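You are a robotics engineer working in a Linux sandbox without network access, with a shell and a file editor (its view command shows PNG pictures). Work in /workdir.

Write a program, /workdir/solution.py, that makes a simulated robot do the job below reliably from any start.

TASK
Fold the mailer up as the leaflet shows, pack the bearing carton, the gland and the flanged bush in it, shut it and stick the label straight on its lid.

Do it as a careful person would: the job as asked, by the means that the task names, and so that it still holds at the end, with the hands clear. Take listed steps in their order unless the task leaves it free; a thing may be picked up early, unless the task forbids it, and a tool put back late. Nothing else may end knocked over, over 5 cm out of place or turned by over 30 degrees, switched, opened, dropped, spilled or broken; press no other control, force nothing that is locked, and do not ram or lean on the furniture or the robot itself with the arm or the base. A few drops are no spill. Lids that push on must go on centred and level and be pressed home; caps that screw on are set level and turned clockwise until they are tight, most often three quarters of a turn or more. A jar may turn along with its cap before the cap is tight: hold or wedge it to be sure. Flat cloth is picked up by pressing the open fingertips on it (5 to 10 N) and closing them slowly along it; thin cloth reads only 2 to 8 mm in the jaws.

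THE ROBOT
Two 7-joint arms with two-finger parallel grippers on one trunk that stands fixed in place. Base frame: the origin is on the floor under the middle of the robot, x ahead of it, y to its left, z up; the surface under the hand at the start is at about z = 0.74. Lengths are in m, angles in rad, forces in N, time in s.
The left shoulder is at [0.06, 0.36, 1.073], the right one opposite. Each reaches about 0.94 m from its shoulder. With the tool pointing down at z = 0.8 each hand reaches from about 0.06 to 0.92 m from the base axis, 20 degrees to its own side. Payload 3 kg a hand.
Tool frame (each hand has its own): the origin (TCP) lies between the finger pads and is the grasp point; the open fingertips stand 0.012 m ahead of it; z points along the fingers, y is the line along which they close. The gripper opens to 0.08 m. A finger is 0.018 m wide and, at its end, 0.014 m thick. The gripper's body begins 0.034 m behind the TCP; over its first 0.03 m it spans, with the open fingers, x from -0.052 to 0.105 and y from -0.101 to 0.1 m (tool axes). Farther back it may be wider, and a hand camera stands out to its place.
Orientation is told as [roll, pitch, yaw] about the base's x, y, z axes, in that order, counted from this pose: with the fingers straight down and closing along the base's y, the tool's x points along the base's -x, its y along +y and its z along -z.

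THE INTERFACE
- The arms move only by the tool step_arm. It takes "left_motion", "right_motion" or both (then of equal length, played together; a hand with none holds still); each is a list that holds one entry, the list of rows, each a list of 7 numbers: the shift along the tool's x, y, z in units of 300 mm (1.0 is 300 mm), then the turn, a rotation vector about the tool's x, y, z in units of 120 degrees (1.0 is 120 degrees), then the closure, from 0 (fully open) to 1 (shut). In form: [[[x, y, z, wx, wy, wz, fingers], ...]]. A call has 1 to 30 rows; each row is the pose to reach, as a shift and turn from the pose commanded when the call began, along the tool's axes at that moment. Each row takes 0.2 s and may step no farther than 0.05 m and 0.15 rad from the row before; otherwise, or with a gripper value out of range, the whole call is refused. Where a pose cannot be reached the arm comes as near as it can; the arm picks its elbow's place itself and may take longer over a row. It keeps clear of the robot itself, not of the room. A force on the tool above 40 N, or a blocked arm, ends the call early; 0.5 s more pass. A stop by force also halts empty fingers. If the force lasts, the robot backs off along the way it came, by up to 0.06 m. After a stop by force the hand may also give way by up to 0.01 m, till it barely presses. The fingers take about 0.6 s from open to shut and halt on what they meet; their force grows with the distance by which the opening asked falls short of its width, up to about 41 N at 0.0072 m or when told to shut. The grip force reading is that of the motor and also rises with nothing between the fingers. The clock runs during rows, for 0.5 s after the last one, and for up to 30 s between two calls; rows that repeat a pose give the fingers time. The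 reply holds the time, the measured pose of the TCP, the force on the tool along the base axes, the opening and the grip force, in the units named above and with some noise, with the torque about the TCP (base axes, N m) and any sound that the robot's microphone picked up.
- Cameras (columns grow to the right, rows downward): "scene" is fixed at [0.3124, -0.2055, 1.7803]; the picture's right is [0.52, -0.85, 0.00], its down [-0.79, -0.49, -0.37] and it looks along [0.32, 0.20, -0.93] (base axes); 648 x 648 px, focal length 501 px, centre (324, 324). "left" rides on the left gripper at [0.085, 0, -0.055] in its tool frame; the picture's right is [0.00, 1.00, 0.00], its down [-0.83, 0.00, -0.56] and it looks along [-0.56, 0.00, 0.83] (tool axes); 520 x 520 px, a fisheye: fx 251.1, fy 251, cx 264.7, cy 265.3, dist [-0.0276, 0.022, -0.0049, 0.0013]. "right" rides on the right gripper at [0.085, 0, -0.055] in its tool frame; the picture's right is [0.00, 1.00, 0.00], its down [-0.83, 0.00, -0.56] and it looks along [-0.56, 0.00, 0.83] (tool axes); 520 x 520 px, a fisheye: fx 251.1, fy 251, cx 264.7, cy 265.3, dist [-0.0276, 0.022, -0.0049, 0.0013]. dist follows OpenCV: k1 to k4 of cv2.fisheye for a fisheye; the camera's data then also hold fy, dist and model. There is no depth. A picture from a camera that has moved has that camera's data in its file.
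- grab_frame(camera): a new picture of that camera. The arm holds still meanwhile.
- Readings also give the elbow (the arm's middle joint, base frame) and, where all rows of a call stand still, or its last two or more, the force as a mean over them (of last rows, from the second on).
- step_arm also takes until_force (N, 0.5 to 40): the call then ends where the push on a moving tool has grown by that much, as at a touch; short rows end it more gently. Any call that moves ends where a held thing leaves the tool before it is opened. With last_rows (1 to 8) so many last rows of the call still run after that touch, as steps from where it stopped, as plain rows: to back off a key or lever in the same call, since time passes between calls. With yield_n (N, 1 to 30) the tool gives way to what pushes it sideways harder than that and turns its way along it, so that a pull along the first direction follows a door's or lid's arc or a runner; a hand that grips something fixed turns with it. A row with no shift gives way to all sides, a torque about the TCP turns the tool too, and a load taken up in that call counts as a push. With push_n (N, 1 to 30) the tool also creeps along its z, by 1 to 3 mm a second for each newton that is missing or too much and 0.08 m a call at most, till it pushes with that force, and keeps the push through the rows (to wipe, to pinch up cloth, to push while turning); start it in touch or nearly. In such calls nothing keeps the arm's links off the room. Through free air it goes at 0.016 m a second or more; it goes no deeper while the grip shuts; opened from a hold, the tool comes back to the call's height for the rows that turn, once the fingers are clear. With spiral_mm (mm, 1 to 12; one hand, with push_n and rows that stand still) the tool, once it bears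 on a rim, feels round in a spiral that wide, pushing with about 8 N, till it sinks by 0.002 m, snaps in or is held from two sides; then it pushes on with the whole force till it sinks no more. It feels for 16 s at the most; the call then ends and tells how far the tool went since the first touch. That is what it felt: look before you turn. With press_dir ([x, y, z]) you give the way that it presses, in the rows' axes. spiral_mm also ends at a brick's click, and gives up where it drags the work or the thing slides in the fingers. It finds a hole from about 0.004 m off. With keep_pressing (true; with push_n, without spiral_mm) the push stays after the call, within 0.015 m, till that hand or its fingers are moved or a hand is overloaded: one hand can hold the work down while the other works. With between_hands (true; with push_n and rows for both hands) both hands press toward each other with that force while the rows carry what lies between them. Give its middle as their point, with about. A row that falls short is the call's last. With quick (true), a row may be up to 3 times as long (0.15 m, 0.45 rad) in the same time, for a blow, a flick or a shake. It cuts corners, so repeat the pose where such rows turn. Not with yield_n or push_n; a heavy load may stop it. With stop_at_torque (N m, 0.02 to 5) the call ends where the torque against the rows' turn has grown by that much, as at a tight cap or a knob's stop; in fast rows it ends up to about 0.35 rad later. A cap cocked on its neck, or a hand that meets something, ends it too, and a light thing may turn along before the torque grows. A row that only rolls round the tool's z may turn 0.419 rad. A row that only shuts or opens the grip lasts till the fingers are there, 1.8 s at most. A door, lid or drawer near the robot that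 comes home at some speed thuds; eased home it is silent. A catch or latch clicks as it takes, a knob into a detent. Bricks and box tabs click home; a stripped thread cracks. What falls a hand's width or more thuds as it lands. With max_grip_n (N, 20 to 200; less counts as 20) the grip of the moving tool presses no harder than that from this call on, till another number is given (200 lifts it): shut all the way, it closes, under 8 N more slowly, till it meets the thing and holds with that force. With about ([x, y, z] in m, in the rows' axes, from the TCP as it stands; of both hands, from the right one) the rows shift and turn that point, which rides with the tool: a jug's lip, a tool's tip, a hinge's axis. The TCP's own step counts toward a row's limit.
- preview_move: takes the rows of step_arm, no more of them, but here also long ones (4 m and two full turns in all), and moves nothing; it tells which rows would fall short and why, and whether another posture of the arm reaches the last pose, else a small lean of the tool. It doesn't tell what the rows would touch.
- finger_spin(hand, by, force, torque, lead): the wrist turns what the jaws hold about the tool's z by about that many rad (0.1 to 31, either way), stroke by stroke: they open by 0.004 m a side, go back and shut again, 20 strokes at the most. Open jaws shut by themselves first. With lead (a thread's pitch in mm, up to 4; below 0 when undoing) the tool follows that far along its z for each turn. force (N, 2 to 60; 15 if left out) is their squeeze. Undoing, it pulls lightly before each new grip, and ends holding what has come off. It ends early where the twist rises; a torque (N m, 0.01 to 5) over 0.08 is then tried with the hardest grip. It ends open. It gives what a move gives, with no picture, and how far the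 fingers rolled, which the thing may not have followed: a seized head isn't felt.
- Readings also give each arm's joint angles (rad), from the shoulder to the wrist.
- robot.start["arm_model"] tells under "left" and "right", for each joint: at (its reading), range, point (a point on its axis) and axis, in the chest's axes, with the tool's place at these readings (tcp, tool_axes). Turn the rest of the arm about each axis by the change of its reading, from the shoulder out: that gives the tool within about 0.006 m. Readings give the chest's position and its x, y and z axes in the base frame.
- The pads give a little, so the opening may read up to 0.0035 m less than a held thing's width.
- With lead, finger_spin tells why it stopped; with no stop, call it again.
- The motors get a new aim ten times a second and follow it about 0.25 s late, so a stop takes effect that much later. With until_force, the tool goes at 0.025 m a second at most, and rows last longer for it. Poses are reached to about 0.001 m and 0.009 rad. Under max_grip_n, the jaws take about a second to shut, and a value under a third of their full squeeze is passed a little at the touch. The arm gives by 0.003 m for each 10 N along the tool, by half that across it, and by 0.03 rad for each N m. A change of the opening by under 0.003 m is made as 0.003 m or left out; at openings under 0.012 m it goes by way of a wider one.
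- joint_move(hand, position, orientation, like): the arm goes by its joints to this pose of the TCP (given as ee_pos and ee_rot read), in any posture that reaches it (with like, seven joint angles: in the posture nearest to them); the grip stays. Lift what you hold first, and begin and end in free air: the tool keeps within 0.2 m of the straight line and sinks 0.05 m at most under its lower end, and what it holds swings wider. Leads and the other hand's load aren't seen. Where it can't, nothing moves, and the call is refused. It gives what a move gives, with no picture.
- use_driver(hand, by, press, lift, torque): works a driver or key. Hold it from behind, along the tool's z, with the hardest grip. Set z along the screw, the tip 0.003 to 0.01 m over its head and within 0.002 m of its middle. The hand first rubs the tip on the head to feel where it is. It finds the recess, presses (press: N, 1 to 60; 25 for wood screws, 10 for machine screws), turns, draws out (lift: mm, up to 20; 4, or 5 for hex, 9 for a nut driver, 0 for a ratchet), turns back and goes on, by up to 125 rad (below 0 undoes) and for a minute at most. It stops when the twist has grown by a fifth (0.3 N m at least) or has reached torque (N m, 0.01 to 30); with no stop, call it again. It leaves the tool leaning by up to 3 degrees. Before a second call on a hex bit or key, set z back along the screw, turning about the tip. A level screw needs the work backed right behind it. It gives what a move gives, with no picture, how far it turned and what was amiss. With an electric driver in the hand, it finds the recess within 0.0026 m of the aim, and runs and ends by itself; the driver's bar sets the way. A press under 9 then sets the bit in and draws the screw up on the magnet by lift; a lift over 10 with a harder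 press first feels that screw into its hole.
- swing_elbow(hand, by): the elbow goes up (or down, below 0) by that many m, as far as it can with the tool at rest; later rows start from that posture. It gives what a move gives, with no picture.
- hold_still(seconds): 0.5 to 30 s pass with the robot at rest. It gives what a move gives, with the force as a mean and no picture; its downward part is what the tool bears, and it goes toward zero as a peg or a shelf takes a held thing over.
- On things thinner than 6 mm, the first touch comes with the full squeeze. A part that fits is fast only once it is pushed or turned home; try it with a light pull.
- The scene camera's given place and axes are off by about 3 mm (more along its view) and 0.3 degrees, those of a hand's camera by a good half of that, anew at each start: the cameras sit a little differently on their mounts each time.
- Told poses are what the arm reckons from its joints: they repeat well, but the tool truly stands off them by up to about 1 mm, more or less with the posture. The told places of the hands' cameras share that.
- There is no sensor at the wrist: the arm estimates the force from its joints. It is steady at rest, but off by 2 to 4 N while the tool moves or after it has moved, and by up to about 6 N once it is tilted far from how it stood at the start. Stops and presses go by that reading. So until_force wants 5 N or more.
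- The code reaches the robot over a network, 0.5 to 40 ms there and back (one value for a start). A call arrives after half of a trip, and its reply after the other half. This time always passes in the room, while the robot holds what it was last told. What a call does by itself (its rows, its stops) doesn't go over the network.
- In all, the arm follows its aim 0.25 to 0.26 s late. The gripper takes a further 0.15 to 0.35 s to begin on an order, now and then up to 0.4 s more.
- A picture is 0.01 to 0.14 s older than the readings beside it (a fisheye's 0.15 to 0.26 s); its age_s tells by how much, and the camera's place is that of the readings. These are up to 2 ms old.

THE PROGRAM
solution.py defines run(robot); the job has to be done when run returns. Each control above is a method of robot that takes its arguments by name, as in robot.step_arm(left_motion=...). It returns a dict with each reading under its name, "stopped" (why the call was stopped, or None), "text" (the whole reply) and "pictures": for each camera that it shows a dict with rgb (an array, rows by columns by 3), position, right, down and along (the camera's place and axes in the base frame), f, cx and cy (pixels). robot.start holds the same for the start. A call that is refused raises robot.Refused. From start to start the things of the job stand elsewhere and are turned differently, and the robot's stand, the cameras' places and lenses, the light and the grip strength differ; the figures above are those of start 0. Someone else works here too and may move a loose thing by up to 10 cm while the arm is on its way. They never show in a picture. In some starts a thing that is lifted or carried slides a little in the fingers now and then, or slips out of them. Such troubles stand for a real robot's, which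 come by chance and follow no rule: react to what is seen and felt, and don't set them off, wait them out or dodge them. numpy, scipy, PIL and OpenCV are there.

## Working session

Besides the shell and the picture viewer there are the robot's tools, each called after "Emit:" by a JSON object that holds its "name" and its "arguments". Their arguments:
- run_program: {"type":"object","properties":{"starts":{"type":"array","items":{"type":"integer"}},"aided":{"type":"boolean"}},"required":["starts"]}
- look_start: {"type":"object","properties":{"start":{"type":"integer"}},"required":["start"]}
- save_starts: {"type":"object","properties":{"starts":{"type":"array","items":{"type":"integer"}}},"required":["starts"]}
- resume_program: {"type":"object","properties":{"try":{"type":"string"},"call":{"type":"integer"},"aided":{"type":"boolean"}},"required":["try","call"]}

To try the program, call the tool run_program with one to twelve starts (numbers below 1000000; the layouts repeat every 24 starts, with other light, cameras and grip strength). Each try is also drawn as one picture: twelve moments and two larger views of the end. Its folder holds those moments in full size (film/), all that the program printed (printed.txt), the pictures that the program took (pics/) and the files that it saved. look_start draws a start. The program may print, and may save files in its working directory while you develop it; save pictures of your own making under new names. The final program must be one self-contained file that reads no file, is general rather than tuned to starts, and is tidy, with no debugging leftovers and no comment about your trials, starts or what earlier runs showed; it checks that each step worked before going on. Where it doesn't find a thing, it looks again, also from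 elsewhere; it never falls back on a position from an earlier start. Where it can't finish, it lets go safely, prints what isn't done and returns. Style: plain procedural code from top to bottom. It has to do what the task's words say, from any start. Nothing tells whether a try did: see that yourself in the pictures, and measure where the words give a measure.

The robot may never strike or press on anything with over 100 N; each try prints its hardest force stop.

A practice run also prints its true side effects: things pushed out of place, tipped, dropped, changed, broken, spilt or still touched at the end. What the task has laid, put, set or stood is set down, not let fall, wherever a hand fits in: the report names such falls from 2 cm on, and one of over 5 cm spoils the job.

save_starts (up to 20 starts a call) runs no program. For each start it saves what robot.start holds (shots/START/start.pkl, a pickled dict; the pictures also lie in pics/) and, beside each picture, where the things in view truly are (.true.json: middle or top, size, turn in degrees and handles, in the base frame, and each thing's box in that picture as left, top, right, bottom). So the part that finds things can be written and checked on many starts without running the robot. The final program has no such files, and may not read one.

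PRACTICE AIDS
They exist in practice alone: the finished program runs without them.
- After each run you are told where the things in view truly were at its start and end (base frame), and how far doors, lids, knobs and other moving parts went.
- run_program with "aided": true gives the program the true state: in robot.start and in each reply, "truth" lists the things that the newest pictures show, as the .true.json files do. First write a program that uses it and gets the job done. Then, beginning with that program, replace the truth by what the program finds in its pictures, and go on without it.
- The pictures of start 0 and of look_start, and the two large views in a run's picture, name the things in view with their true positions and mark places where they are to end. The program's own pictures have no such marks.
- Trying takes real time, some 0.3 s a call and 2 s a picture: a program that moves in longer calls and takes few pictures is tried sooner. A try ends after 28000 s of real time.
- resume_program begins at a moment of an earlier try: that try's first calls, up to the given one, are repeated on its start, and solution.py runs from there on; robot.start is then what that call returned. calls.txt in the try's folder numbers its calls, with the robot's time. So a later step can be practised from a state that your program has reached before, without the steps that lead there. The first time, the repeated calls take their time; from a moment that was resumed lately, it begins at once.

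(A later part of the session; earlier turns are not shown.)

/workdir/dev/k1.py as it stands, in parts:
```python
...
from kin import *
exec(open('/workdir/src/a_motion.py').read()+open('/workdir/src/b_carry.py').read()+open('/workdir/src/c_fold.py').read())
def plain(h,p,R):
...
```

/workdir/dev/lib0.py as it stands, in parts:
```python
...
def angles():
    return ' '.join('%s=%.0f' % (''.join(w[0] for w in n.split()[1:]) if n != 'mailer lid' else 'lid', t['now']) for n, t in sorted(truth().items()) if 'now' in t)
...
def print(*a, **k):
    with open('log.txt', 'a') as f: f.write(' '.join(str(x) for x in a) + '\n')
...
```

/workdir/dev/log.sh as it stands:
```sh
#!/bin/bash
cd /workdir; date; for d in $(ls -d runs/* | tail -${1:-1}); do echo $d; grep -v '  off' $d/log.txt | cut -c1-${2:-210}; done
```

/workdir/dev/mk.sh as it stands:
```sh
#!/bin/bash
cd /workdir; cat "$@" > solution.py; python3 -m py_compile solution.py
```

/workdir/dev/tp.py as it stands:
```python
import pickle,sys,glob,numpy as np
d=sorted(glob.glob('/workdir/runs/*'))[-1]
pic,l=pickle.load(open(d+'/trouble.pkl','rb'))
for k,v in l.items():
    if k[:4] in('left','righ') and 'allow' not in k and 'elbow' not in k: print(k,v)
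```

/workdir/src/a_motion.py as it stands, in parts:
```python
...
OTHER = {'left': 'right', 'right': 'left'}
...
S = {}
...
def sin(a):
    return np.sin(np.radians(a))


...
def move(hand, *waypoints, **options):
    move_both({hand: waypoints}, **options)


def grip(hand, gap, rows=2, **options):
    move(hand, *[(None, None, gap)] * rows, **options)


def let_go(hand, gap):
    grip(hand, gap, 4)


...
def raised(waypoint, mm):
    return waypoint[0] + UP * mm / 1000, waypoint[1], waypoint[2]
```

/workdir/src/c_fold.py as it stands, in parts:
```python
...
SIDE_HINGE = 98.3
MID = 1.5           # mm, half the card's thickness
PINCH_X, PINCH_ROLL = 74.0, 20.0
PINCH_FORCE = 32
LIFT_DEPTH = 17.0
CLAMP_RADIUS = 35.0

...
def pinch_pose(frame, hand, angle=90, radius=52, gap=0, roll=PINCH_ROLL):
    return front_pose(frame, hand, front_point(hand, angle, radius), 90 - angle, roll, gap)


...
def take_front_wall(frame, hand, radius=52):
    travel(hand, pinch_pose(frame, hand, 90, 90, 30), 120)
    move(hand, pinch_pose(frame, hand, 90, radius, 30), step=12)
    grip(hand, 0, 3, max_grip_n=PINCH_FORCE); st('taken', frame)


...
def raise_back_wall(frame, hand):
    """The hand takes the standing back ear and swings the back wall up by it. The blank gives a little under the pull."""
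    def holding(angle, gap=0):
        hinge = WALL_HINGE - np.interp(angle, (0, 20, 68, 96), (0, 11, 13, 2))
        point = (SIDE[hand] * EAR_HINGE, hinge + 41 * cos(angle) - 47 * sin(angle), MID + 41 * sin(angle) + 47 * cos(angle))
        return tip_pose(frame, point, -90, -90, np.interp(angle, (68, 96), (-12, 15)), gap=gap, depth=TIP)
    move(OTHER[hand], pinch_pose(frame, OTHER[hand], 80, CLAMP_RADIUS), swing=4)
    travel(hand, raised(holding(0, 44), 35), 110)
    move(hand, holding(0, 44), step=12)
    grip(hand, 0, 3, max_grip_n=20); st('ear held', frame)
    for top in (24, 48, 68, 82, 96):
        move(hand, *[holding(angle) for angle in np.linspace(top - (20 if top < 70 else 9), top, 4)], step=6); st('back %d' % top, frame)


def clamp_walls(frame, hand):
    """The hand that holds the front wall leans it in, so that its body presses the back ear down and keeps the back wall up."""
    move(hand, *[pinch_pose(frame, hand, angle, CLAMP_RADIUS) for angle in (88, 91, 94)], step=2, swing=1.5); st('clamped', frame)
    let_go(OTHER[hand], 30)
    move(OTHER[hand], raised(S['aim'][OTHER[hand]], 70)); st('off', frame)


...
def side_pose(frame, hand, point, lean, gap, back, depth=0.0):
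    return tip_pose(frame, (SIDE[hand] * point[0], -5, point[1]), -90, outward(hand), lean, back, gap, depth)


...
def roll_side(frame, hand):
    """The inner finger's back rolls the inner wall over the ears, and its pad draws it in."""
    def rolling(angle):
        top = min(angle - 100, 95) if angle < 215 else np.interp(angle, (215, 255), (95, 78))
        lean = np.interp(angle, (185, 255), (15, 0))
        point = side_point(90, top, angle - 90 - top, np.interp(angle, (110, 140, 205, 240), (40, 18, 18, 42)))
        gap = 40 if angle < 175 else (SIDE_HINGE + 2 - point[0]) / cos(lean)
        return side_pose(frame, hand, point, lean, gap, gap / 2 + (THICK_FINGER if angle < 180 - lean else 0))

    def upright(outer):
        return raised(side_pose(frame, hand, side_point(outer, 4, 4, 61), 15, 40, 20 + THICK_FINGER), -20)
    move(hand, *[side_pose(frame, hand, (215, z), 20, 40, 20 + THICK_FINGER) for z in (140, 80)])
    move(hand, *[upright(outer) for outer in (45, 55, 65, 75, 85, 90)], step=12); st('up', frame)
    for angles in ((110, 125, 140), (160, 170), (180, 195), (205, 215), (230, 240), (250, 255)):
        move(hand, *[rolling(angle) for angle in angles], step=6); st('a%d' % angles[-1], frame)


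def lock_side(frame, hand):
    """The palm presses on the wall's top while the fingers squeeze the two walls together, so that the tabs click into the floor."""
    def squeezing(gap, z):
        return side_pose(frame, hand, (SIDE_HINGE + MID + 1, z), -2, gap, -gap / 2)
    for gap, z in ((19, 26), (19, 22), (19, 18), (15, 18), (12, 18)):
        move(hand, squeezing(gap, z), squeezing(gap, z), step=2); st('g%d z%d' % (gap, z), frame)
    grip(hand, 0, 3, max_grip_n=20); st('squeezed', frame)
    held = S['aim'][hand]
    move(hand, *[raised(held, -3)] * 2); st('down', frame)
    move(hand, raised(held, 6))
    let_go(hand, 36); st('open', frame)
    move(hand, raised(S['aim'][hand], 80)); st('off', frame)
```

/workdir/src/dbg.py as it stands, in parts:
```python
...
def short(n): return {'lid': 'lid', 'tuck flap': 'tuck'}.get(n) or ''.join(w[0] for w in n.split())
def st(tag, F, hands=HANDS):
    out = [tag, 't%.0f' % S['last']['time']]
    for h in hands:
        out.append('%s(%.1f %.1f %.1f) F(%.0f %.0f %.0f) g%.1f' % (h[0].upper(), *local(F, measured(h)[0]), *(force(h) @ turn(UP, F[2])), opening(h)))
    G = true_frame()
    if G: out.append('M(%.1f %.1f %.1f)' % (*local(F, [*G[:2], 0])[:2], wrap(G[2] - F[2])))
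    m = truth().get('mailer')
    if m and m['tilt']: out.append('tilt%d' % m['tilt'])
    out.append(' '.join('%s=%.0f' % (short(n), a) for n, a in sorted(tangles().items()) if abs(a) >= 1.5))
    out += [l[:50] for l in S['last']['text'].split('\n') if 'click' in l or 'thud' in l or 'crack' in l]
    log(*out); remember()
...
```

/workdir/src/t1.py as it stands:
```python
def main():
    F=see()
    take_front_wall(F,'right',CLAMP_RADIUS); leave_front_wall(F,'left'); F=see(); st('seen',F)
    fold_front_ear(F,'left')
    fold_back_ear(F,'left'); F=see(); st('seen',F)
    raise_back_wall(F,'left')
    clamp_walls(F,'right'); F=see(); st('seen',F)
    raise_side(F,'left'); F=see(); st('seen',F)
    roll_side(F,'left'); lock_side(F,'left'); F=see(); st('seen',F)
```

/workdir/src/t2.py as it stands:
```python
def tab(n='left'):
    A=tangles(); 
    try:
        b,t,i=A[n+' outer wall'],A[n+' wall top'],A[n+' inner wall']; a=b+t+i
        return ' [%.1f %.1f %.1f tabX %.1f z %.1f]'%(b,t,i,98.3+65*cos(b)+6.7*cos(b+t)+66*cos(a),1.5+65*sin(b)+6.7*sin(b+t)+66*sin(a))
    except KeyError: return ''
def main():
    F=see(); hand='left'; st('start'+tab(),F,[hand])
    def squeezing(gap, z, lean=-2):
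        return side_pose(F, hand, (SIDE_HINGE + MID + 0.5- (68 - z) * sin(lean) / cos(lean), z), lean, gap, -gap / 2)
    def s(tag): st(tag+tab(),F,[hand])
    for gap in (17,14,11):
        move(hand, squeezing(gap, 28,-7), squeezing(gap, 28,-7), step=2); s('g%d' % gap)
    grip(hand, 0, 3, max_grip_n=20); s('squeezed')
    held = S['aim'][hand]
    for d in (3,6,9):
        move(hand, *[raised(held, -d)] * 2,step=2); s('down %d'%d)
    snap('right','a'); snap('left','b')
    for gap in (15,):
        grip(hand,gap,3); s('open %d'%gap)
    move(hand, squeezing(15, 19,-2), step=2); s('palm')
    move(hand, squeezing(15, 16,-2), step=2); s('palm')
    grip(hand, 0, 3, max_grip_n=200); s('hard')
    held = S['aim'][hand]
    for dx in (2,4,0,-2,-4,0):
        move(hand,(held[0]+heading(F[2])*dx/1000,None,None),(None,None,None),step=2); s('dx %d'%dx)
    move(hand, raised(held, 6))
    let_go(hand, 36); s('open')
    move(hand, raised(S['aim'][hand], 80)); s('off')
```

```bash
cd /workdir; python3 - <<'E'
s=open('src/c_fold.py').read()
s=s.replace("PINCH_X, PINCH_ROLL = 74.0, 20.0","PINCH_X, PINCH_ROLL = 76.0, 10.0").replace("CLAMP_RADIUS = 35.0","CLAMP_RADIUS = 30.5")
s=s.replace('''    move(hand, *[pinch_pose(frame, hand, angle, CLAMP_RADIUS) for angle in (88, 91, 94)], step=2, swing=1.5); st('clamped', frame)''','''    move(hand, *[pinch_pose(frame, hand, angle, CLAMP_RADIUS) for angle in (88, 92.5)], raised(pinch_pose(frame, hand, 92.5, CLAMP_RADIUS), -5),
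         step=2, swing=1.5); st('clamped', frame)''')
s=s.replace("pinch_pose(frame, OTHER[hand], 80, CLAMP_RADIUS)","pinch_pose(frame, OTHER[hand], 78, CLAMP_RADIUS)")
a=s.index('def lock_side')
s=s[:a]+'''def lock_side(frame, hand):
    """The fingers squeeze the two walls together and push them down, so that the tabs click into the floor."""
    def squeezing(gap, z):
        return side_pose(frame, hand, (SIDE_HINGE + MID + (68 - z) * sin(4), z), -4, gap, -gap / 2)
    for gap in (17, 12):
        move(hand, squeezing(gap, 28), squeezing(gap, 28), step=2); st('g%d' % gap+tab(hand), frame)
    grip(hand, 0, 3, max_grip_n=20); st('squeezed'+tab(hand), frame)
    held = S['aim'][hand]
    for down in (4, 7, 10, 13):
        move(hand, *[raised(held, -down)] * 2, step=2); st('down %d' % down+tab(hand), frame)
    move(hand, raised(held, -2))
    let_go(hand, 36); st('open'+tab(hand), frame)
    move(hand, raised(S['aim'][hand], 80)); st('off', frame)
'''
s=s.replace("st('a%d' % angles[-1], frame)","st('a%d' % angles[-1]+tab(hand), frame)")
open('src/c_fold.py','w').write(s)
t=open('src/t2.py').read()
open('src/dbg.py','a').write(t[:t.index('def main')])
s=open('src/dbg.py').read()
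s=s.replace("if abs(a) >= 1.5))","if abs(a) >= 1.5 and (short(n) in SHOW or not SHOW)))").replace("DEBUG=1","DEBUG=1; SHOW=()")
open('src/dbg.py','w').write(s)
E
dev/mk.sh src/a_motion.py src/b_carry.py src/c_fold.py src/dbg.py src/t1.py
```

```text
(no output)
```

Emit:
{"name": "resume_program", "arguments": {"try": "060_start4", "call": 82, "aided": true}}

```text
start 4: the program crashed; ended at 130 s after 8 calls; force stops 0; side effects: sp box front is still touched; picture: runs/065_start4/film.png
truly, at the start (base frame, m): mailer middle [0.451, -0.084, 0.741], turned -91.0 degrees; bearing carton middle [0.571, 0.138, 0.748], turned 106.0 degrees; mailer inside top [0.455, -0.084, 0.743], turned -91.0 degrees; gland middle [0.397, 0.25, 0.748], turned 152.0 degrees; flanged bush middle [0.311, 0.153, 0.749], turned 173.0 degrees; label middle [0.534, -0.365, 0.815], turned -95.0 degrees; mailer right inner wall middle [0.447, -0.286, 0.741], turned to 0.0 degrees (shut 90.0, open 0.0); mailer right wall top middle [0.447, -0.25, 0.741], turned to 0.0 degrees (shut 90.0, open 0.0); label feeder middle [0.576, -0.369, 0.777], turned -95.0 degrees; mailer right outer wall middle [0.448, -0.215, 0.741], turned to -0.0 degrees (shut 90.0, open 0.0); mailer right back ear middle [0.539, -0.207, 0.741], turned to 0.0 degrees (shut 90.0, open 0.0); mailer left lid wing middle [0.636, 0.023, 0.741], turned to 0.0 degrees (shut 90.0, open 0.0); mailer left back ear middle [0.544, 0.036, 0.741], turned to 0.0 degrees (shut 90.0, open 0.0); mailer left inner wall middle [0.456, 0.118, 0.741], turned to 0.0 degrees (shut 90.0, open 0.0); mailer right front ear middle [0.358, -0.203, 0.741], turned to -0.0 degrees (shut 90.0, open 0.0); mailer left wall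 top middle [0.455, 0.083, 0.741], turned to 0.0 degrees (shut 90.0, open 0.0)
truly, at the end (base frame, m): mailer middle [0.449, 0.065, 0.742], turned -90.0 degrees; bearing carton middle [0.61, 0.299, 0.748], turned 106.0 degrees; mailer inside top [0.453, 0.065, 0.743], turned -90.0 degrees; gland middle [0.409, 0.42, 0.748], turned 152.0 degrees; flanged bush middle [0.529, 0.38, 0.749], turned 173.0 degrees; label middle [0.534, -0.365, 0.815], turned -95.0 degrees; mailer right front ear middle [0.416, -0.031, 0.773], turned to 88.2 degrees (shut 90.0, open 0.0); mailer left front ear middle [0.39, 0.186, 0.773], turned to 0.0 degrees (shut 90.0, open 0.0); mailer front wall middle [0.39, 0.065, 0.774], turned to 89.6 degrees (shut 90.0, open 0.0); mailer right outer wall middle [0.449, -0.066, 0.742], turned to 0.2 degrees (shut 90.0, open 0.0); mailer left outer wall middle [0.449, 0.196, 0.742], turned to 0.4 degrees (shut 90.0, open 0.0); mailer right wall top middle [0.449, -0.102, 0.742], turned to 0.0 degrees (shut 90.0, open 0.0); mailer left wall top middle [0.449, 0.232, 0.743], turned to 1.2 degrees (shut 90.0, open 0.0); mailer right inner wall middle [0.449, -0.137, 0.742], turned to -0.0 degrees (shut 90.0, open 0.0); mailer left inner wall middle [0.449, 0.267, 0.744], turned to 0.0 degrees (shut 90.0, open 0.0); mailer right back ear middle [0.539, -0.03, 0.768], turned to 89.2 degrees (shut 90.0, open 0.0)
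truly, parts that move: mailer right inner wall turns from 90 (shut) to 0 (open) degrees: 0 at the start, 0 to 0 on the way, -0 at the end; mailer right wall top turns from 90 (shut) to 0 (open) degrees: 0 at the start, 0 to 0 on the way, 0 at the end; mailer right outer wall turns from 90 (shut) to 0 (open) degrees: -0 at the start, -0 to 0.3 on the way, 0.2 at the end; mailer right back ear turns from 90 (shut) to 0 (open) degrees: 0 at the start, 0 to 89.3 on the way, 89.2 at the end; mailer left lid wing turns from 90 (shut) to 0 (open) degrees: 0 at the start, 0 to 0 on the way, 0 at the end; mailer left back ear turns from 90 (shut) to 0 (open) degrees: 0 at the start, 0 to 1.3 on the way, 1.3 at the end; mailer left inner wall turns from 90 (shut) to 0 (open) degrees: 0 at the start, 0 to 0 on the way, 0 at the end; mailer right front ear turns from 90 (shut) to 0 (open) degrees: -0 at the start, -0 to 88.2 on the way, 88.2 at the end
Traceback (most recent call last):
  File "solution.py", line 681, in run
    try: main()
         ~~~~^^
  File "solution.py", line 696, in main
    take_front_wall(F,'right',CLAMP_RADIUS); leave_front_wall(F,'left'); F=see(); st('seen',F)
    ~~~~~~~~~~~~~~~^^^^^^^^^^^^^^^^^^^^^^^^
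  File "solution.py", line 488, in take_front_wall
    grip(hand, 0, 3, max_grip_n=PINCH_FORCE); st('taken', frame)
                                              ~~^^^^^^^^^^^^^^^^
  File "solution.py", line 663, in st
    out.append(' '.join('%s=%.0f' % (short(n), a) for n, a in sorted(tangles().items()) if abs(a) >= 1.5 and (short(n) in SHOW or not SHOW)))
               ~~~~~~~~^^^^^^^^^^^^^^^^^^^^^^^^^^^^^^^^^^^^^^^^^^^^^^^^^^^^^^^^^^^^^^^^^^^^^^^^^^^^^^^^^^^^^^^^^^^^^^^^^^^^^^^^^^^^^^^^^^^^^
  File "solution.py", line 663, in <genexpr>
    out.append(' '.join('%s=%.0f' % (short(n), a) for n, a in sorted(tangles().items()) if abs(a) >= 1.5 and (short(n) in SHOW or not SHOW)))
                                                                                                                          ^^^^
NameError: name 'SHOW' is not defined
```

```bash
cd /workdir; dev/log.sh | grep -v "^rest\|^swept\|^ear\|^over\|^under\|^level\|^back [246]" | sed 's/ l[fb]e=..//g; s/ l[oiw][wt]=[0-9]*//g'
```

```text
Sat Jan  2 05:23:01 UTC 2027
runs/065_start4grep: runs/065_start4/log.txt: No such file or directory
```

```bash
cd /workdir; sed -i '1a SHOW=()' src/dbg.py; dev/mk.sh src/a_motion.py src/b_carry.py src/c_fold.py src/dbg.py src/t1.py; python3 -m pyflakes solution.py 2>&1 | head
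```

```text
python3.13: No module named pyflakes
```

Emit:
{"name": "resume_program", "arguments": {"try": "060_start4", "call": 82, "aided": true}}

```text
start 4: the program ran to its end; ended at 128 s after 8 calls; force stops 1, the hardest at 40 N; side effects: sp box front is still touched; picture: runs/066_start4/film.png
truly, at the start (base frame, m): mailer middle [0.451, -0.084, 0.741], turned -91.0 degrees; bearing carton middle [0.571, 0.138, 0.748], turned 106.0 degrees; mailer inside top [0.455, -0.084, 0.743], turned -91.0 degrees; gland middle [0.397, 0.25, 0.748], turned 152.0 degrees; flanged bush middle [0.311, 0.153, 0.749], turned 173.0 degrees; label middle [0.534, -0.365, 0.815], turned -95.0 degrees; mailer right inner wall middle [0.447, -0.286, 0.741], turned to 0.0 degrees (shut 90.0, open 0.0); mailer right wall top middle [0.447, -0.25, 0.741], turned to 0.0 degrees (shut 90.0, open 0.0); label feeder middle [0.576, -0.369, 0.777], turned -95.0 degrees; mailer right outer wall middle [0.448, -0.215, 0.741], turned to -0.0 degrees (shut 90.0, open 0.0); mailer right back ear middle [0.539, -0.207, 0.741], turned to 0.0 degrees (shut 90.0, open 0.0); mailer left lid wing middle [0.636, 0.023, 0.741], turned to 0.0 degrees (shut 90.0, open 0.0); mailer left back ear middle [0.544, 0.036, 0.741], turned to 0.0 degrees (shut 90.0, open 0.0); mailer left inner wall middle [0.456, 0.118, 0.741], turned to 0.0 degrees (shut 90.0, open 0.0); mailer right front ear middle [0.358, -0.203, 0.741], turned to -0.0 degrees (shut 90.0, open 0.0); mailer left wall top middle [0.455, 0.083, 0.741], turned to 0.0 degrees (shut 90.0, open 0.0)
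truly, at the end (base frame, m): mailer middle [0.449, 0.065, 0.742], turned -90.0 degrees; bearing carton middle [0.61, 0.299, 0.748], turned 106.0 degrees; mailer inside top [0.453, 0.065, 0.743], turned -90.0 degrees; gland middle [0.409, 0.42, 0.748], turned 152.0 degrees; flanged bush middle [0.529, 0.38, 0.749], turned 173.0 degrees; label middle [0.534, -0.365, 0.815], turned -95.0 degrees; mailer right front ear middle [0.416, -0.031, 0.773], turned to 88.2 degrees (shut 90.0, open 0.0); mailer left front ear middle [0.39, 0.186, 0.773], turned to 0.0 degrees (shut 90.0, open 0.0); mailer front wall middle [0.39, 0.065, 0.774], turned to 89.1 degrees (shut 90.0, open 0.0); mailer right outer wall middle [0.449, -0.066, 0.742], turned to 0.2 degrees (shut 90.0, open 0.0); mailer left outer wall middle [0.45, 0.196, 0.742], turned to 0.4 degrees (shut 90.0, open 0.0); mailer right wall top middle [0.449, -0.102, 0.742], turned to 0.0 degrees (shut 90.0, open 0.0); mailer left wall top middle [0.45, 0.232, 0.742], turned to 1.2 degrees (shut 90.0, open 0.0); mailer right inner wall middle [0.449, -0.137, 0.742], turned to -0.0 degrees (shut 90.0, open 0.0); mailer left inner wall middle [0.45, 0.267, 0.743], turned to 0.0 degrees (shut 90.0, open 0.0); mailer right back ear middle [0.54, -0.03, 0.768], turned to 89.2 degrees (shut 90.0, open 0.0)
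truly, parts that move: mailer right inner wall turns from 90 (shut) to 0 (open) degrees: 0 at the start, 0 to 0 on the way, -0 at the end; mailer right wall top turns from 90 (shut) to 0 (open) degrees: 0 at the start, 0 to 0 on the way, 0 at the end; mailer right outer wall turns from 90 (shut) to 0 (open) degrees: -0 at the start, -0 to 0.3 on the way, 0.2 at the end; mailer right back ear turns from 90 (shut) to 0 (open) degrees: 0 at the start, 0 to 89.3 on the way, 89.2 at the end; mailer left lid wing turns from 90 (shut) to 0 (open) degrees: 0 at the start, 0 to 0 on the way, 0 at the end; mailer left back ear turns from 90 (shut) to 0 (open) degrees: 0 at the start, 0 to 1.3 on the way, 1.3 at the end; mailer left inner wall turns from 90 (shut) to 0 (open) degrees: 0 at the start, 0 to 0 on the way, 0 at the end; mailer right front ear turns from 90 (shut) to 0 (open) degrees: -0 at the start, -0 to 88.2 on the way, 88.2 at the end
```

```bash
cd /workdir; dev/log.sh | grep -v "^rest\|^swept\|^ear\|^over\|^under\|^level\|^back [246]" | sed 's/ l[fb]e=..//g; s/ l[oiw][wt]=[0-9]*//g'
```

```text
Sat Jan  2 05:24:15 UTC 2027
runs/066_start4
STOP stopped in row 5 (right hand): the force on the tool passed its limit at 40 N (the reading [] [[-0.471, 0.436, 0.853, 2.794, -0.059, -0.07, -1.204], [0.389, 0.457, 0.342, 2.501, -0.15, 0.098, -0.73]]
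TROUBLE a move was stopped: stopped in row 5 (right hand): the force on the tool passed its limit at 40 N (the readings are from after the stop); the commanded pose is now the measured one
```

```bash
cd /workdir; python3 - <<'E'
s=open('src/c_fold.py').read()
s=s.replace("CLAMP_RADIUS = 30.5","CLAMP_RADIUS = 34.0")
s=s.replace("for angle in (88, 92.5)], raised(pinch_pose(frame, hand, 92.5, CLAMP_RADIUS), -5)","for angle in (88, 94.5)], raised(pinch_pose(frame, hand, 94.5, CLAMP_RADIUS), -5)")
s=s.replace('''    move(hand, pinch_pose(frame, hand, 90, radius, 30), step=12)''','''    move(hand, pinch_pose(frame, hand, 90, radius + 6, 30), step=12)
    move(hand, pinch_pose(frame, hand, 90, radius, 30), step=2)''')
open('src/c_fold.py','w').write(s)
E
dev/mk.sh src/a_motion.py src/b_carry.py src/c_fold.py src/dbg.py src/t1.py
```

```text
(no output)
```

Emit:
{"name": "resume_program", "arguments": {"try": "060_start4", "call": 82, "aided": true}}

```text
start 4: the program ran to its end; ended at 209 s after 65 calls; force stops 1, the hardest at 55 N; side effects: sp box front is still touched; sp box left side is still touched; sp box left inner is still touched; sp box right back ear is still touched; picture: runs/067_start4/film.png
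truly, at the start (base frame, m): mailer middle [0.451, -0.084, 0.741], turned -91.0 degrees; bearing carton middle [0.571, 0.138, 0.748], turned 106.0 degrees; mailer inside top [0.455, -0.084, 0.743], turned -91.0 degrees; gland middle [0.397, 0.25, 0.748], turned 152.0 degrees; flanged bush middle [0.311, 0.153, 0.749], turned 173.0 degrees; label middle [0.534, -0.365, 0.815], turned -95.0 degrees; mailer right inner wall middle [0.447, -0.286, 0.741], turned to 0.0 degrees (shut 90.0, open 0.0); mailer right wall top middle [0.447, -0.25, 0.741], turned to 0.0 degrees (shut 90.0, open 0.0); label feeder middle [0.576, -0.369, 0.777], turned -95.0 degrees; mailer right outer wall middle [0.448, -0.215, 0.741], turned to -0.0 degrees (shut 90.0, open 0.0); mailer right back ear middle [0.539, -0.207, 0.741], turned to 0.0 degrees (shut 90.0, open 0.0); mailer left lid wing middle [0.636, 0.023, 0.741], turned to 0.0 degrees (shut 90.0, open 0.0); mailer left back ear middle [0.544, 0.036, 0.741], turned to 0.0 degrees (shut 90.0, open 0.0); mailer left inner wall middle [0.456, 0.118, 0.741], turned to 0.0 degrees (shut 90.0, open 0.0); mailer right front ear middle [0.358, -0.203, 0.741], turned to -0.0 degrees (shut 90.0, open 0.0); mailer left wall top middle [0.455, 0.083, 0.741], turned to 0.0 degrees (shut 90.0, open 0.0)
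truly, at the end (base frame, m): mailer middle [0.452, 0.064, 0.742], turned -90.0 degrees; bearing carton middle [0.61, 0.299, 0.748], turned 106.0 degrees; mailer inside top [0.456, 0.064, 0.743], turned -90.0 degrees; gland middle [0.409, 0.42, 0.748], turned 152.0 degrees; flanged bush middle [0.529, 0.38, 0.749], turned 173.0 degrees; label middle [0.534, -0.365, 0.815], turned -95.0 degrees; mailer left wall top middle [0.452, 0.159, 0.808], turned to 69.0 degrees (shut 90.0, open 0.0); mailer left inner wall middle [0.452, 0.125, 0.811], turned to 17.0 degrees (shut 90.0, open 0.0); mailer right front ear middle [0.42, -0.031, 0.772], turned to 88.1 degrees (shut 90.0, open 0.0); mailer left outer wall middle [0.452, 0.163, 0.774], turned to 89.9 degrees (shut 90.0, open 0.0); mailer left front ear middle [0.421, 0.16, 0.772], turned to 89.6 degrees (shut 90.0, open 0.0); mailer left back ear middle [0.487, 0.159, 0.774], turned to 89.6 degrees (shut 90.0, open 0.0); mailer front wall middle [0.394, 0.065, 0.774], turned to 92.3 degrees (shut 90.0, open 0.0); mailer left lid wing middle [0.518, 0.175, 0.864], turned to 0.9 degrees (shut 90.0, open 0.0); mailer right outer wall middle [0.451, -0.067, 0.742], turned to 0.7 degrees (shut 90.0, open 0.0); mailer right back ear middle [0.486, -0.031, 0.774], turned to 89.6 degrees (shut 90.0, open 0.0)
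truly, parts that move: mailer right inner wall turns from 90 (shut) to 0 (open) degrees: 0 at the start, 0 to 0.1 on the way, 0.1 at the end; mailer right wall top turns from 90 (shut) to 0 (open) degrees: 0 at the start, 0 to 0.4 on the way, 0.4 at the end; mailer right outer wall turns from 90 (shut) to 0 (open) degrees: -0 at the start, -0 to 7.9 on the way, 0.7 at the end; mailer right back ear turns from 90 (shut) to 0 (open) degrees: 0 at the start, 0 to 90.2 on the way, 89.6 at the end; mailer left lid wing turns from 90 (shut) to 0 (open) degrees: 0 at the start, 0 to 1.3 on the way, 0.9 at the end; mailer left back ear turns from 90 (shut) to 0 (open) degrees: 0 at the start, 0 to 172 on the way, 89.6 at the end; mailer left inner wall turns from 90 (shut) to 0 (open) degrees: 0 at the start, 0 to 22.6 on the way, 17 at the end; mailer right front ear turns from 90 (shut) to 0 (open) degrees: -0 at the start, -0 to 88.2 on the way, 88.1 at the end
```

```bash
cd /workdir; dev/log.sh | grep -v "^rest\|^swept\|^ear\|^over\|^under\|^level\|^back [246]" | sed 's/ l[fb]e=..//g; s/ l[oiw][wt]=[0-9]*//g'
```

```text
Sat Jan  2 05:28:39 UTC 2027
runs/067_start4
taken t131 L(-73.6 -59.1 53.9) F(-4 -2 1) g3.0 R(76.7 -59.8 35.5) F(3 1 -1) g2.7 M(0.7 -0.5 -0.2) fw=90 rbe=89 rfe=88
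seen t136 L(-75.7 -58.5 121.0) F(-1 -1 0) g30.0 R(76.4 -59.4 35.7) F(1 1 0) g2.7 M(0.0 0.0 0.0) fw=89 rbe=89 rfe=88
tipped t147 L(-190.1 84.1 46.3) F(-2 -1 0) g0.0 R(82.0 -60.0 38.1) F(2 2 -1) g2.7 M(2.8 -0.7 0.1) tilt8 fw=89 rfe=88 row=8
seen t158 L(-114.3 85.1 96.8) F(-1 -1 0) g0.0 R(76.1 -59.4 35.8) F(2 1 -1) g2.7 M(0.0 0.0 0.0) fw=89 rbe=89 rfe=88
back 82 t174 L(-96.0 12.5 50.6) F(-4 5 5) g3.0 R(78.0 -69.2 34.6) F(4 -3 3) g3.0 M(0.3 -6.0 1.4) bw=77 fw=79 rbe=89 rfe=88
back 96 t176 L(-95.5 5.9 39.4) F(-3 -0 7) g3.0 R(77.0 -67.7 34.5) F(2 1 1) g2.7 M(0.1 -3.0 0.7) bw=92 fw=78 rbe=89 rfe=88
clamped t179 L(-96.0 6.6 39.1) F(-3 3 5) g3.0 R(76.6 -58.3 35.2) F(4 -4 11) g3.0 M(-0.1 -1.7 0.7) bw=92 fw=92 rbe=89 rfe=88
off t182 L(-94.9 5.9 106.3) F(-2 -1 1) g30.0 R(75.4 -56.2 35.1) F(-1 -2 9) g2.7 M(-0.8 1.8 -0.0) bw=91 fw=92 rbe=90 rfe=88
seen t184 L(-94.2 4.6 107.2) F(-0 0 0) g30.0 R(76.1 -57.8 35.1) F(-0 0 9) g2.7 M(0.0 0.0 0.0) fw=92 rbe=90 rfe=88
tipped t188 L(-215.5 -4.6 60.1) F(1 -3 1) g80.0 R(80.3 -57.7 37.8) F(-1 -0 9) g2.7 M(2.3 0.1 0.1) tilt7 fw=92 rbe=90 rfe=88 row=7
raised t194 L(-56.9 -5.7 120.7) F(-1 1 1) g80.0 R(76.2 -57.3 35.6) F(2 -0 12) g2.7 M(0.4 0.6 -0.3) fw=92 rbe=90 rfe=88
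seen t199 L(-201.5 -7.3 184.6) F(-1 -2 2) g80.0 R(76.3 -57.8 35.6) F(2 0 12) g2.7 M(0.0 0.0 0.0) bw=91 fw=92 rbe=90 rfe=88
up t203 L(-126.7 -4.7 116.6) F(-5 -0 -2) g39.8 R(76.8 -57.9 35.0) F(3 0 9) g2.7 M(0.9 -0.2 0.1) fw=92 rbe=90 rfe=88
a140 [90.4 33.1 12.7 tabX 46.5 z 117.8] t205 L(-116.5 -4.3 90.1) F(-1 -1 8) g40.3 R(76.8 -58.0 35.0) F(4 2 10) g2.7 M(0.7 -0.3 0.1) fw=92 rbe=90 rfe=88
a170 [90.2 66.5 9.9 tabX 27.7 z 84.4] t207 L(-97.0 -5.0 81.0) F(-6 -1 4) g39.8 R(76.9 -58.0 35.0) F(4 2 9) g2.7 M(0.8 -0.5 0.1) fw=92 rbe=90 rfe=88
a195 [90.0 69.9 22.6 tabX 26.1 z 65.9] t208 L(-90.8 -4.5 77.3) F(-11 -5 18) g29.0 R(76.9 -58.0 35.0) F(6 1 12) g2.7 M(0.8 -0.5 0.1) fw=92 rbe=90 rfe=88
STOP stopped in row 3 (left hand): the force on the tool passed its limit at 55 N (the readings [] [[0.759, 0.223, -0.218, 2.595, 0.74, 0.305, -0.166], [0.325, 0.466, 0.4, 2.477, -0.103, 0.155, -0.782]]
TROUBLE a move was stopped: stopped in row 3 (left hand): the force on the tool passed its limit at 55 N (the readings are from after the stop); the commanded pose is now the measured one
```

```bash
cd /workdir; python3 dev/tp.py | grep right_ee; grep -n " 20[4-8]\.. s" runs/067_start4/calls.txt; python3 - <<'E'
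import pickle,numpy as np
from scipy.spatial.transform import Rotation as Rot
for r in ('067_start4/trouble','064_start4/a','063_start4/s'):
    pic,l=pickle.load(open('/workdir/runs/%s.pkl'%r,'rb'))
    R=Rot.from_euler('xyz',l['right_ee_rot']).as_matrix()@np.diag([-1.,1,-1]); print(r,np.degrees(np.arcsin(R[2,1])),l['right_ee_pos'],[(t['name'],t['now']) for t in l['truth'] if t['name'] in('mailer front wall','mailer back wall')])
E
```

```text
right_ee_pos [0.3936, -0.0114, 0.7755]
right_ee_rot [0.044, -0.171, 1.559]
143:143 205.4 s step_arm
144:144 207.0 s step_arm
145:145 208.1 s step_arm
067_start4/trouble 2.4842223075252026 [0.3936, -0.0114, 0.7755] [('mailer front wall', 92.3)]
064_start4/a 1.1347245961088173 [0.3923, -0.0108, 0.7778] [('mailer front wall', 90.4), ('mailer back wall', 82.5)]
063_start4/s 1.9985362087458642 [0.392, -0.0127, 0.7775] [('mailer front wall', 91.3)]
```

```bash
cd /workdir && ls src dev runs | head -120 && cat src/a_motion.py
```

```text
dev:
a.png
cam.py
e1.py
e10.py
e11.py
e12.py
e13.py
e14.py
e15.py
e2.py
e3.py
e4.py
e5.py
e6.py
e7.py
e8.py
e9.py
h1.py
k1.py
kin.py
layouts.pkl
lib0.py
log.sh
m.png
m2.png
mk.sh
montage.py
old_b_fold.py
tp.py

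runs:
003_start4
004_start4
005_start4
006_start4
007_start4
008_start4
009_start4
010_start4
011_start4
012_start4
013_start4
014_start4
015_start4
016_start4
017_start4
018_start4
019_start4
020_start4
021_start4
022_start4
023_start4
024_start28
024_start52
024_start76
025_start4
026_start4
027_start4
028_start4
029_start4
030_start4
031_start4
032_start4
033_start4
034_start4
035_start4
036_start11
037_start11
038_start4
039_start4
040_start4
041_start4
042_start4
043_start4
044_start4
045_start4
046_start4
047_start4
048_start4
049_start4
050_start4
051_start4
052_start4
053_start4
054_start4
055_start4
056_start4
057_start4
058_start4
059_start4
060_start4
061_start4
062_start4
063_start4
064_start4
065_start4
066_start4
067_start4

src:
a_motion.py
b_carry.py
c_fold.py
dbg.py
t1.py
t2.py
import re

import numpy as np
import cv2
from scipy.spatial.transform import Rotation as Rot

HANDS = ('left', 'right')
SIDE = {'left': -1, 'right': 1}
OTHER = {'left': 'right', 'right': 'left'}
TABLE = 0.74
UP = np.array([0.0, 0.0, 1.0])
DOWN_POSE = np.diag([-1.0, 1.0, -1.0])
TIP = 12.0          # mm from the TCP to the fingertips
HALF_FINGER = 8.8   # mm, half a finger's width
THICK_FINGER = 14.0
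S = {}


class Trouble(Exception):
    """A step that did not work."""


# ---------------------------------------------------------------- geometry

def sin(a):
    return np.sin(np.radians(a))


def cos(a):
    return np.cos(np.radians(a))


def wrap(a, period=360.0):
    return (a + period / 2) % period - period / 2


def turn(axis, degrees):
    return Rot.from_rotvec(np.asarray(axis, float) * np.radians(degrees)).as_matrix()


def heading(a):
    return np.array([cos(a), sin(a), 0.0])


def place(frame, point):
    """Base position of a point (mm) of a frame (x, y, yaw) that lies on the table."""
    return np.array([frame[0], frame[1], TABLE]) + np.asarray(point, float) @ turn(UP, frame[2]).T / 1000


def local(frame, position):
    return (np.asarray(position, float) - [frame[0], frame[1], TABLE]) @ turn(UP, frame[2]) * 1000


def tip_pose(frame, point, camera, out=0.0, lean=0.0, back=0.0, gap=0.0, depth=0.0):
    """A waypoint with the fingertips at a point of the frame, or `depth` mm beyond it.

    The hand's camera is on the side of the heading `camera`. The hand leans toward the heading `out`,
    and its axis lies `back` mm that way from the point.
    """
    way = heading(frame[2] + out)
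    tilt = turn(np.cross(UP, way), lean)
    rotation = tilt @ turn(UP, frame[2] + camera + 180) @ DOWN_POSE
    return place(frame, point) + tilt @ (UP * (TIP - depth) + way * back) / 1000, rotation, gap


# ---------------------------------------------------------------- moving

def note(reply):
    S['last'] = {**S['last'], **{k: v for k, v in reply.items() if k != 'pictures'}}
    return reply


def measured(hand):
    last = S['last']
    return np.array(last[hand + '_ee_pos']), Rot.from_euler('xyz', last[hand + '_ee_rot']).as_matrix() @ DOWN_POSE


def force(hand):
    return np.array(S['last'][hand + '_wrist_force'])


def opening(hand):
    return S['last'][hand + '_finger_gap'] * 1000


def adopt(hand):
    S['aim'][hand] = (*measured(hand), S['aim'][hand][2])
    S['unsure'].add(hand)


def begin(robot):
    S.update(robot=robot, last=dict(robot.start), aim={}, unsure=set())
    for hand in HANDS:
        S['aim'][hand] = (*measured(hand), min(80.0, opening(hand)))


def rows_of(paths, step, swing):
    """Cuts the hands' waypoints (position, rotation, gap; None keeps a part) into rows of equal number."""
    now = {hand: S['aim'][hand] for hand in paths}
    rows = {hand: [] for hand in paths}
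    for waypoints in zip(*paths.values()):
        goal = {hand: tuple(old if new is None else new for old, new in zip(now[hand], waypoint))
                for hand, waypoint in zip(paths, waypoints)}
        spin = {hand: Rot.from_matrix(now[hand][1].T @ goal[hand][1]).as_rotvec() for hand in paths}
        count = max(max(np.linalg.norm(goal[hand][0] - now[hand][0]) * 1000 / step,
                        np.degrees(np.linalg.norm(spin[hand])) / swing) for hand in paths)
        count = max(1, int(np.ceil(count - 1e-6)))
        for hand in paths:
            (p0, r0, g0), (p1, _, g1) = now[hand], goal[hand]
            for t in np.arange(1, count + 1) / count:
                rows[hand].append((p0 + t * (p1 - p0), r0 @ Rot.from_rotvec(spin[hand] * t).as_matrix(), g0 + t * (g1 - g0)))
        now = goal
    return rows


def encode(origin, rows):
    p0, r0 = origin[:2]
    return [[[*map(float, r0.T @ (p - p0) / 0.3), *map(float, Rot.from_matrix(r0.T @ r).as_rotvec() / np.radians(120)),
              float(np.clip(1 - gap / 80, 0, 1))] for p, r, gap in rows]]


def holds_card(hand):
    return S['aim'][hand][2] == 0 and 1.5 < opening(hand) < 6


def play(paths, step=45.0, swing=8.0, again=2, **options):
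    """Moves the hands through their waypoints, at most `step` mm and `swing` degrees a row. Returns why it stopped, or None.

    It carries on where the fingers have only come off something, or a hand that pinches the card felt a jolt.
    """
    rows = rows_of(paths, step, swing)
    resting = {hand: [S['aim'][hand]] for hand in HANDS if hand not in paths}
    done, total = 0, len(rows[next(iter(paths))])
    while done < total:
        end = done + 1
        while end < min(total, done + 30) and all(
                np.abs(np.array(encode(S['aim'][hand], rows[hand][end:end + 1]))[0, 0, :6]).max() < 0.98 for hand in paths):
            end += 1
        motions = {hand + '_motion': encode(S['aim'][hand], rows[hand][done:end]) for hand in paths}
        reply = note(S['robot'].step_arm(**motions, **options))
        for hand in paths:
            S['aim'][hand] = rows[hand][end - 1]
        stop = reply['stopped'] or ('out of reach' if 'out of reach' in reply['text'] else None)
        if stop:
            report(stop, reply, options)
            overload = 'its limit' in stop
            for hand in HANDS if overload else paths:
                adopt(hand)
            where = re.search(r'row (\d+) \((left|right)', stop)
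            if not (again and where and ('left the tool' in stop or overload and holds_card(where[2]))):
                return stop
            if overload and resting:
                play(resting, 3, 2, 0)
            return play({hand: rows[hand][done + int(where[1]) - 1:] for hand in paths}, step, swing, again - 1, **options)
        done = end
    return None


def move_both(paths, **options):
    stop = play(paths, **options)
    if stop:
        raise Trouble('a move was stopped: %s' % stop)


def move(hand, *waypoints, **options):
    move_both({hand: waypoints}, **options)


def grip(hand, gap, rows=2, **options):
    move(hand, *[(None, None, gap)] * rows, **options)


def let_go(hand, gap):
    grip(hand, gap, 4)


def yaw_of(hand, position, rotation):
    """The hand's yaw (degrees), counted within what its last joint allows at that position."""
    tilt = np.cross(-rotation[:, 2], UP)
    size = np.linalg.norm(tilt)
    upright = turn(tilt / size, np.degrees(np.arctan2(size, -rotation[2, 2]))) @ rotation if size > 1e-6 else rotation
    middle = yaw_middle(hand, position)
    return middle + wrap(np.degrees(np.arctan2(-upright[1, 0], -upright[0, 0])) - middle)


def from_shoulder(hand, position):
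    """Level distance (m) and heading of a position from the hand's shoulder."""
    dx, dy = position[0] - 0.06, position[1] + 0.36 * SIDE[hand]
    return np.hypot(dx, dy), np.degrees(np.arctan2(dy, dx))


def yaw_middle(hand, position):
    return from_shoulder(hand, position)[1] + 45 * SIDE[hand]


def route(hand, goal, height):
    """Waypoints to a goal through free air: up to a height (mm, of the TCP), across, and down."""
    p0, r0, g0 = S['aim'][hand]
    p1, r1, g1 = goal
    z = TABLE + height / 1000
    y0, y1 = yaw_of(hand, p0, r0), yaw_of(hand, p1, r1)
    lean0, lean1 = (Rot.from_matrix(r @ (turn(UP, y) @ DOWN_POSE).T).as_rotvec() for r, y in ((r0, y0), (r1, y1)))
    a, b = (np.array([p[0], p[1], max(p[2], z)]) for p in (p0, p1))
    nearest = min(0.34, from_shoulder(hand, a)[0], from_shoulder(hand, b)[0])
    across = []
    for t in (1 / 3, 2 / 3, 1):
        reach, azimuth = from_shoulder(hand, a + t * (b - a))
        across.append((a + t * (b - a) + heading(azimuth) * max(0, nearest - reach),
                       Rot.from_rotvec(lean0 + t * (lean1 - lean0)).as_matrix() @ turn(UP, y0 + t * (y1 - y0)) @ DOWN_POSE, g1))
    return [(a, r0, g0)] + across + [goal]


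def travel_both(goals, height=130):
    """Goes to poses in free air. After a stop, that is where the hand's aim is read anew."""
    move_both({hand: route(hand, goal, height) for hand, goal in goals.items()})
    for hand in S['unsure'] & set(goals):
        adopt(hand)
        move(hand, goals[hand])
        S['unsure'].discard(hand)


def travel(hand, goal, height=130):
    travel_both({hand: goal}, height)


def raised(waypoint, mm):
    return waypoint[0] + UP * mm / 1000, waypoint[1], waypoint[2]
```

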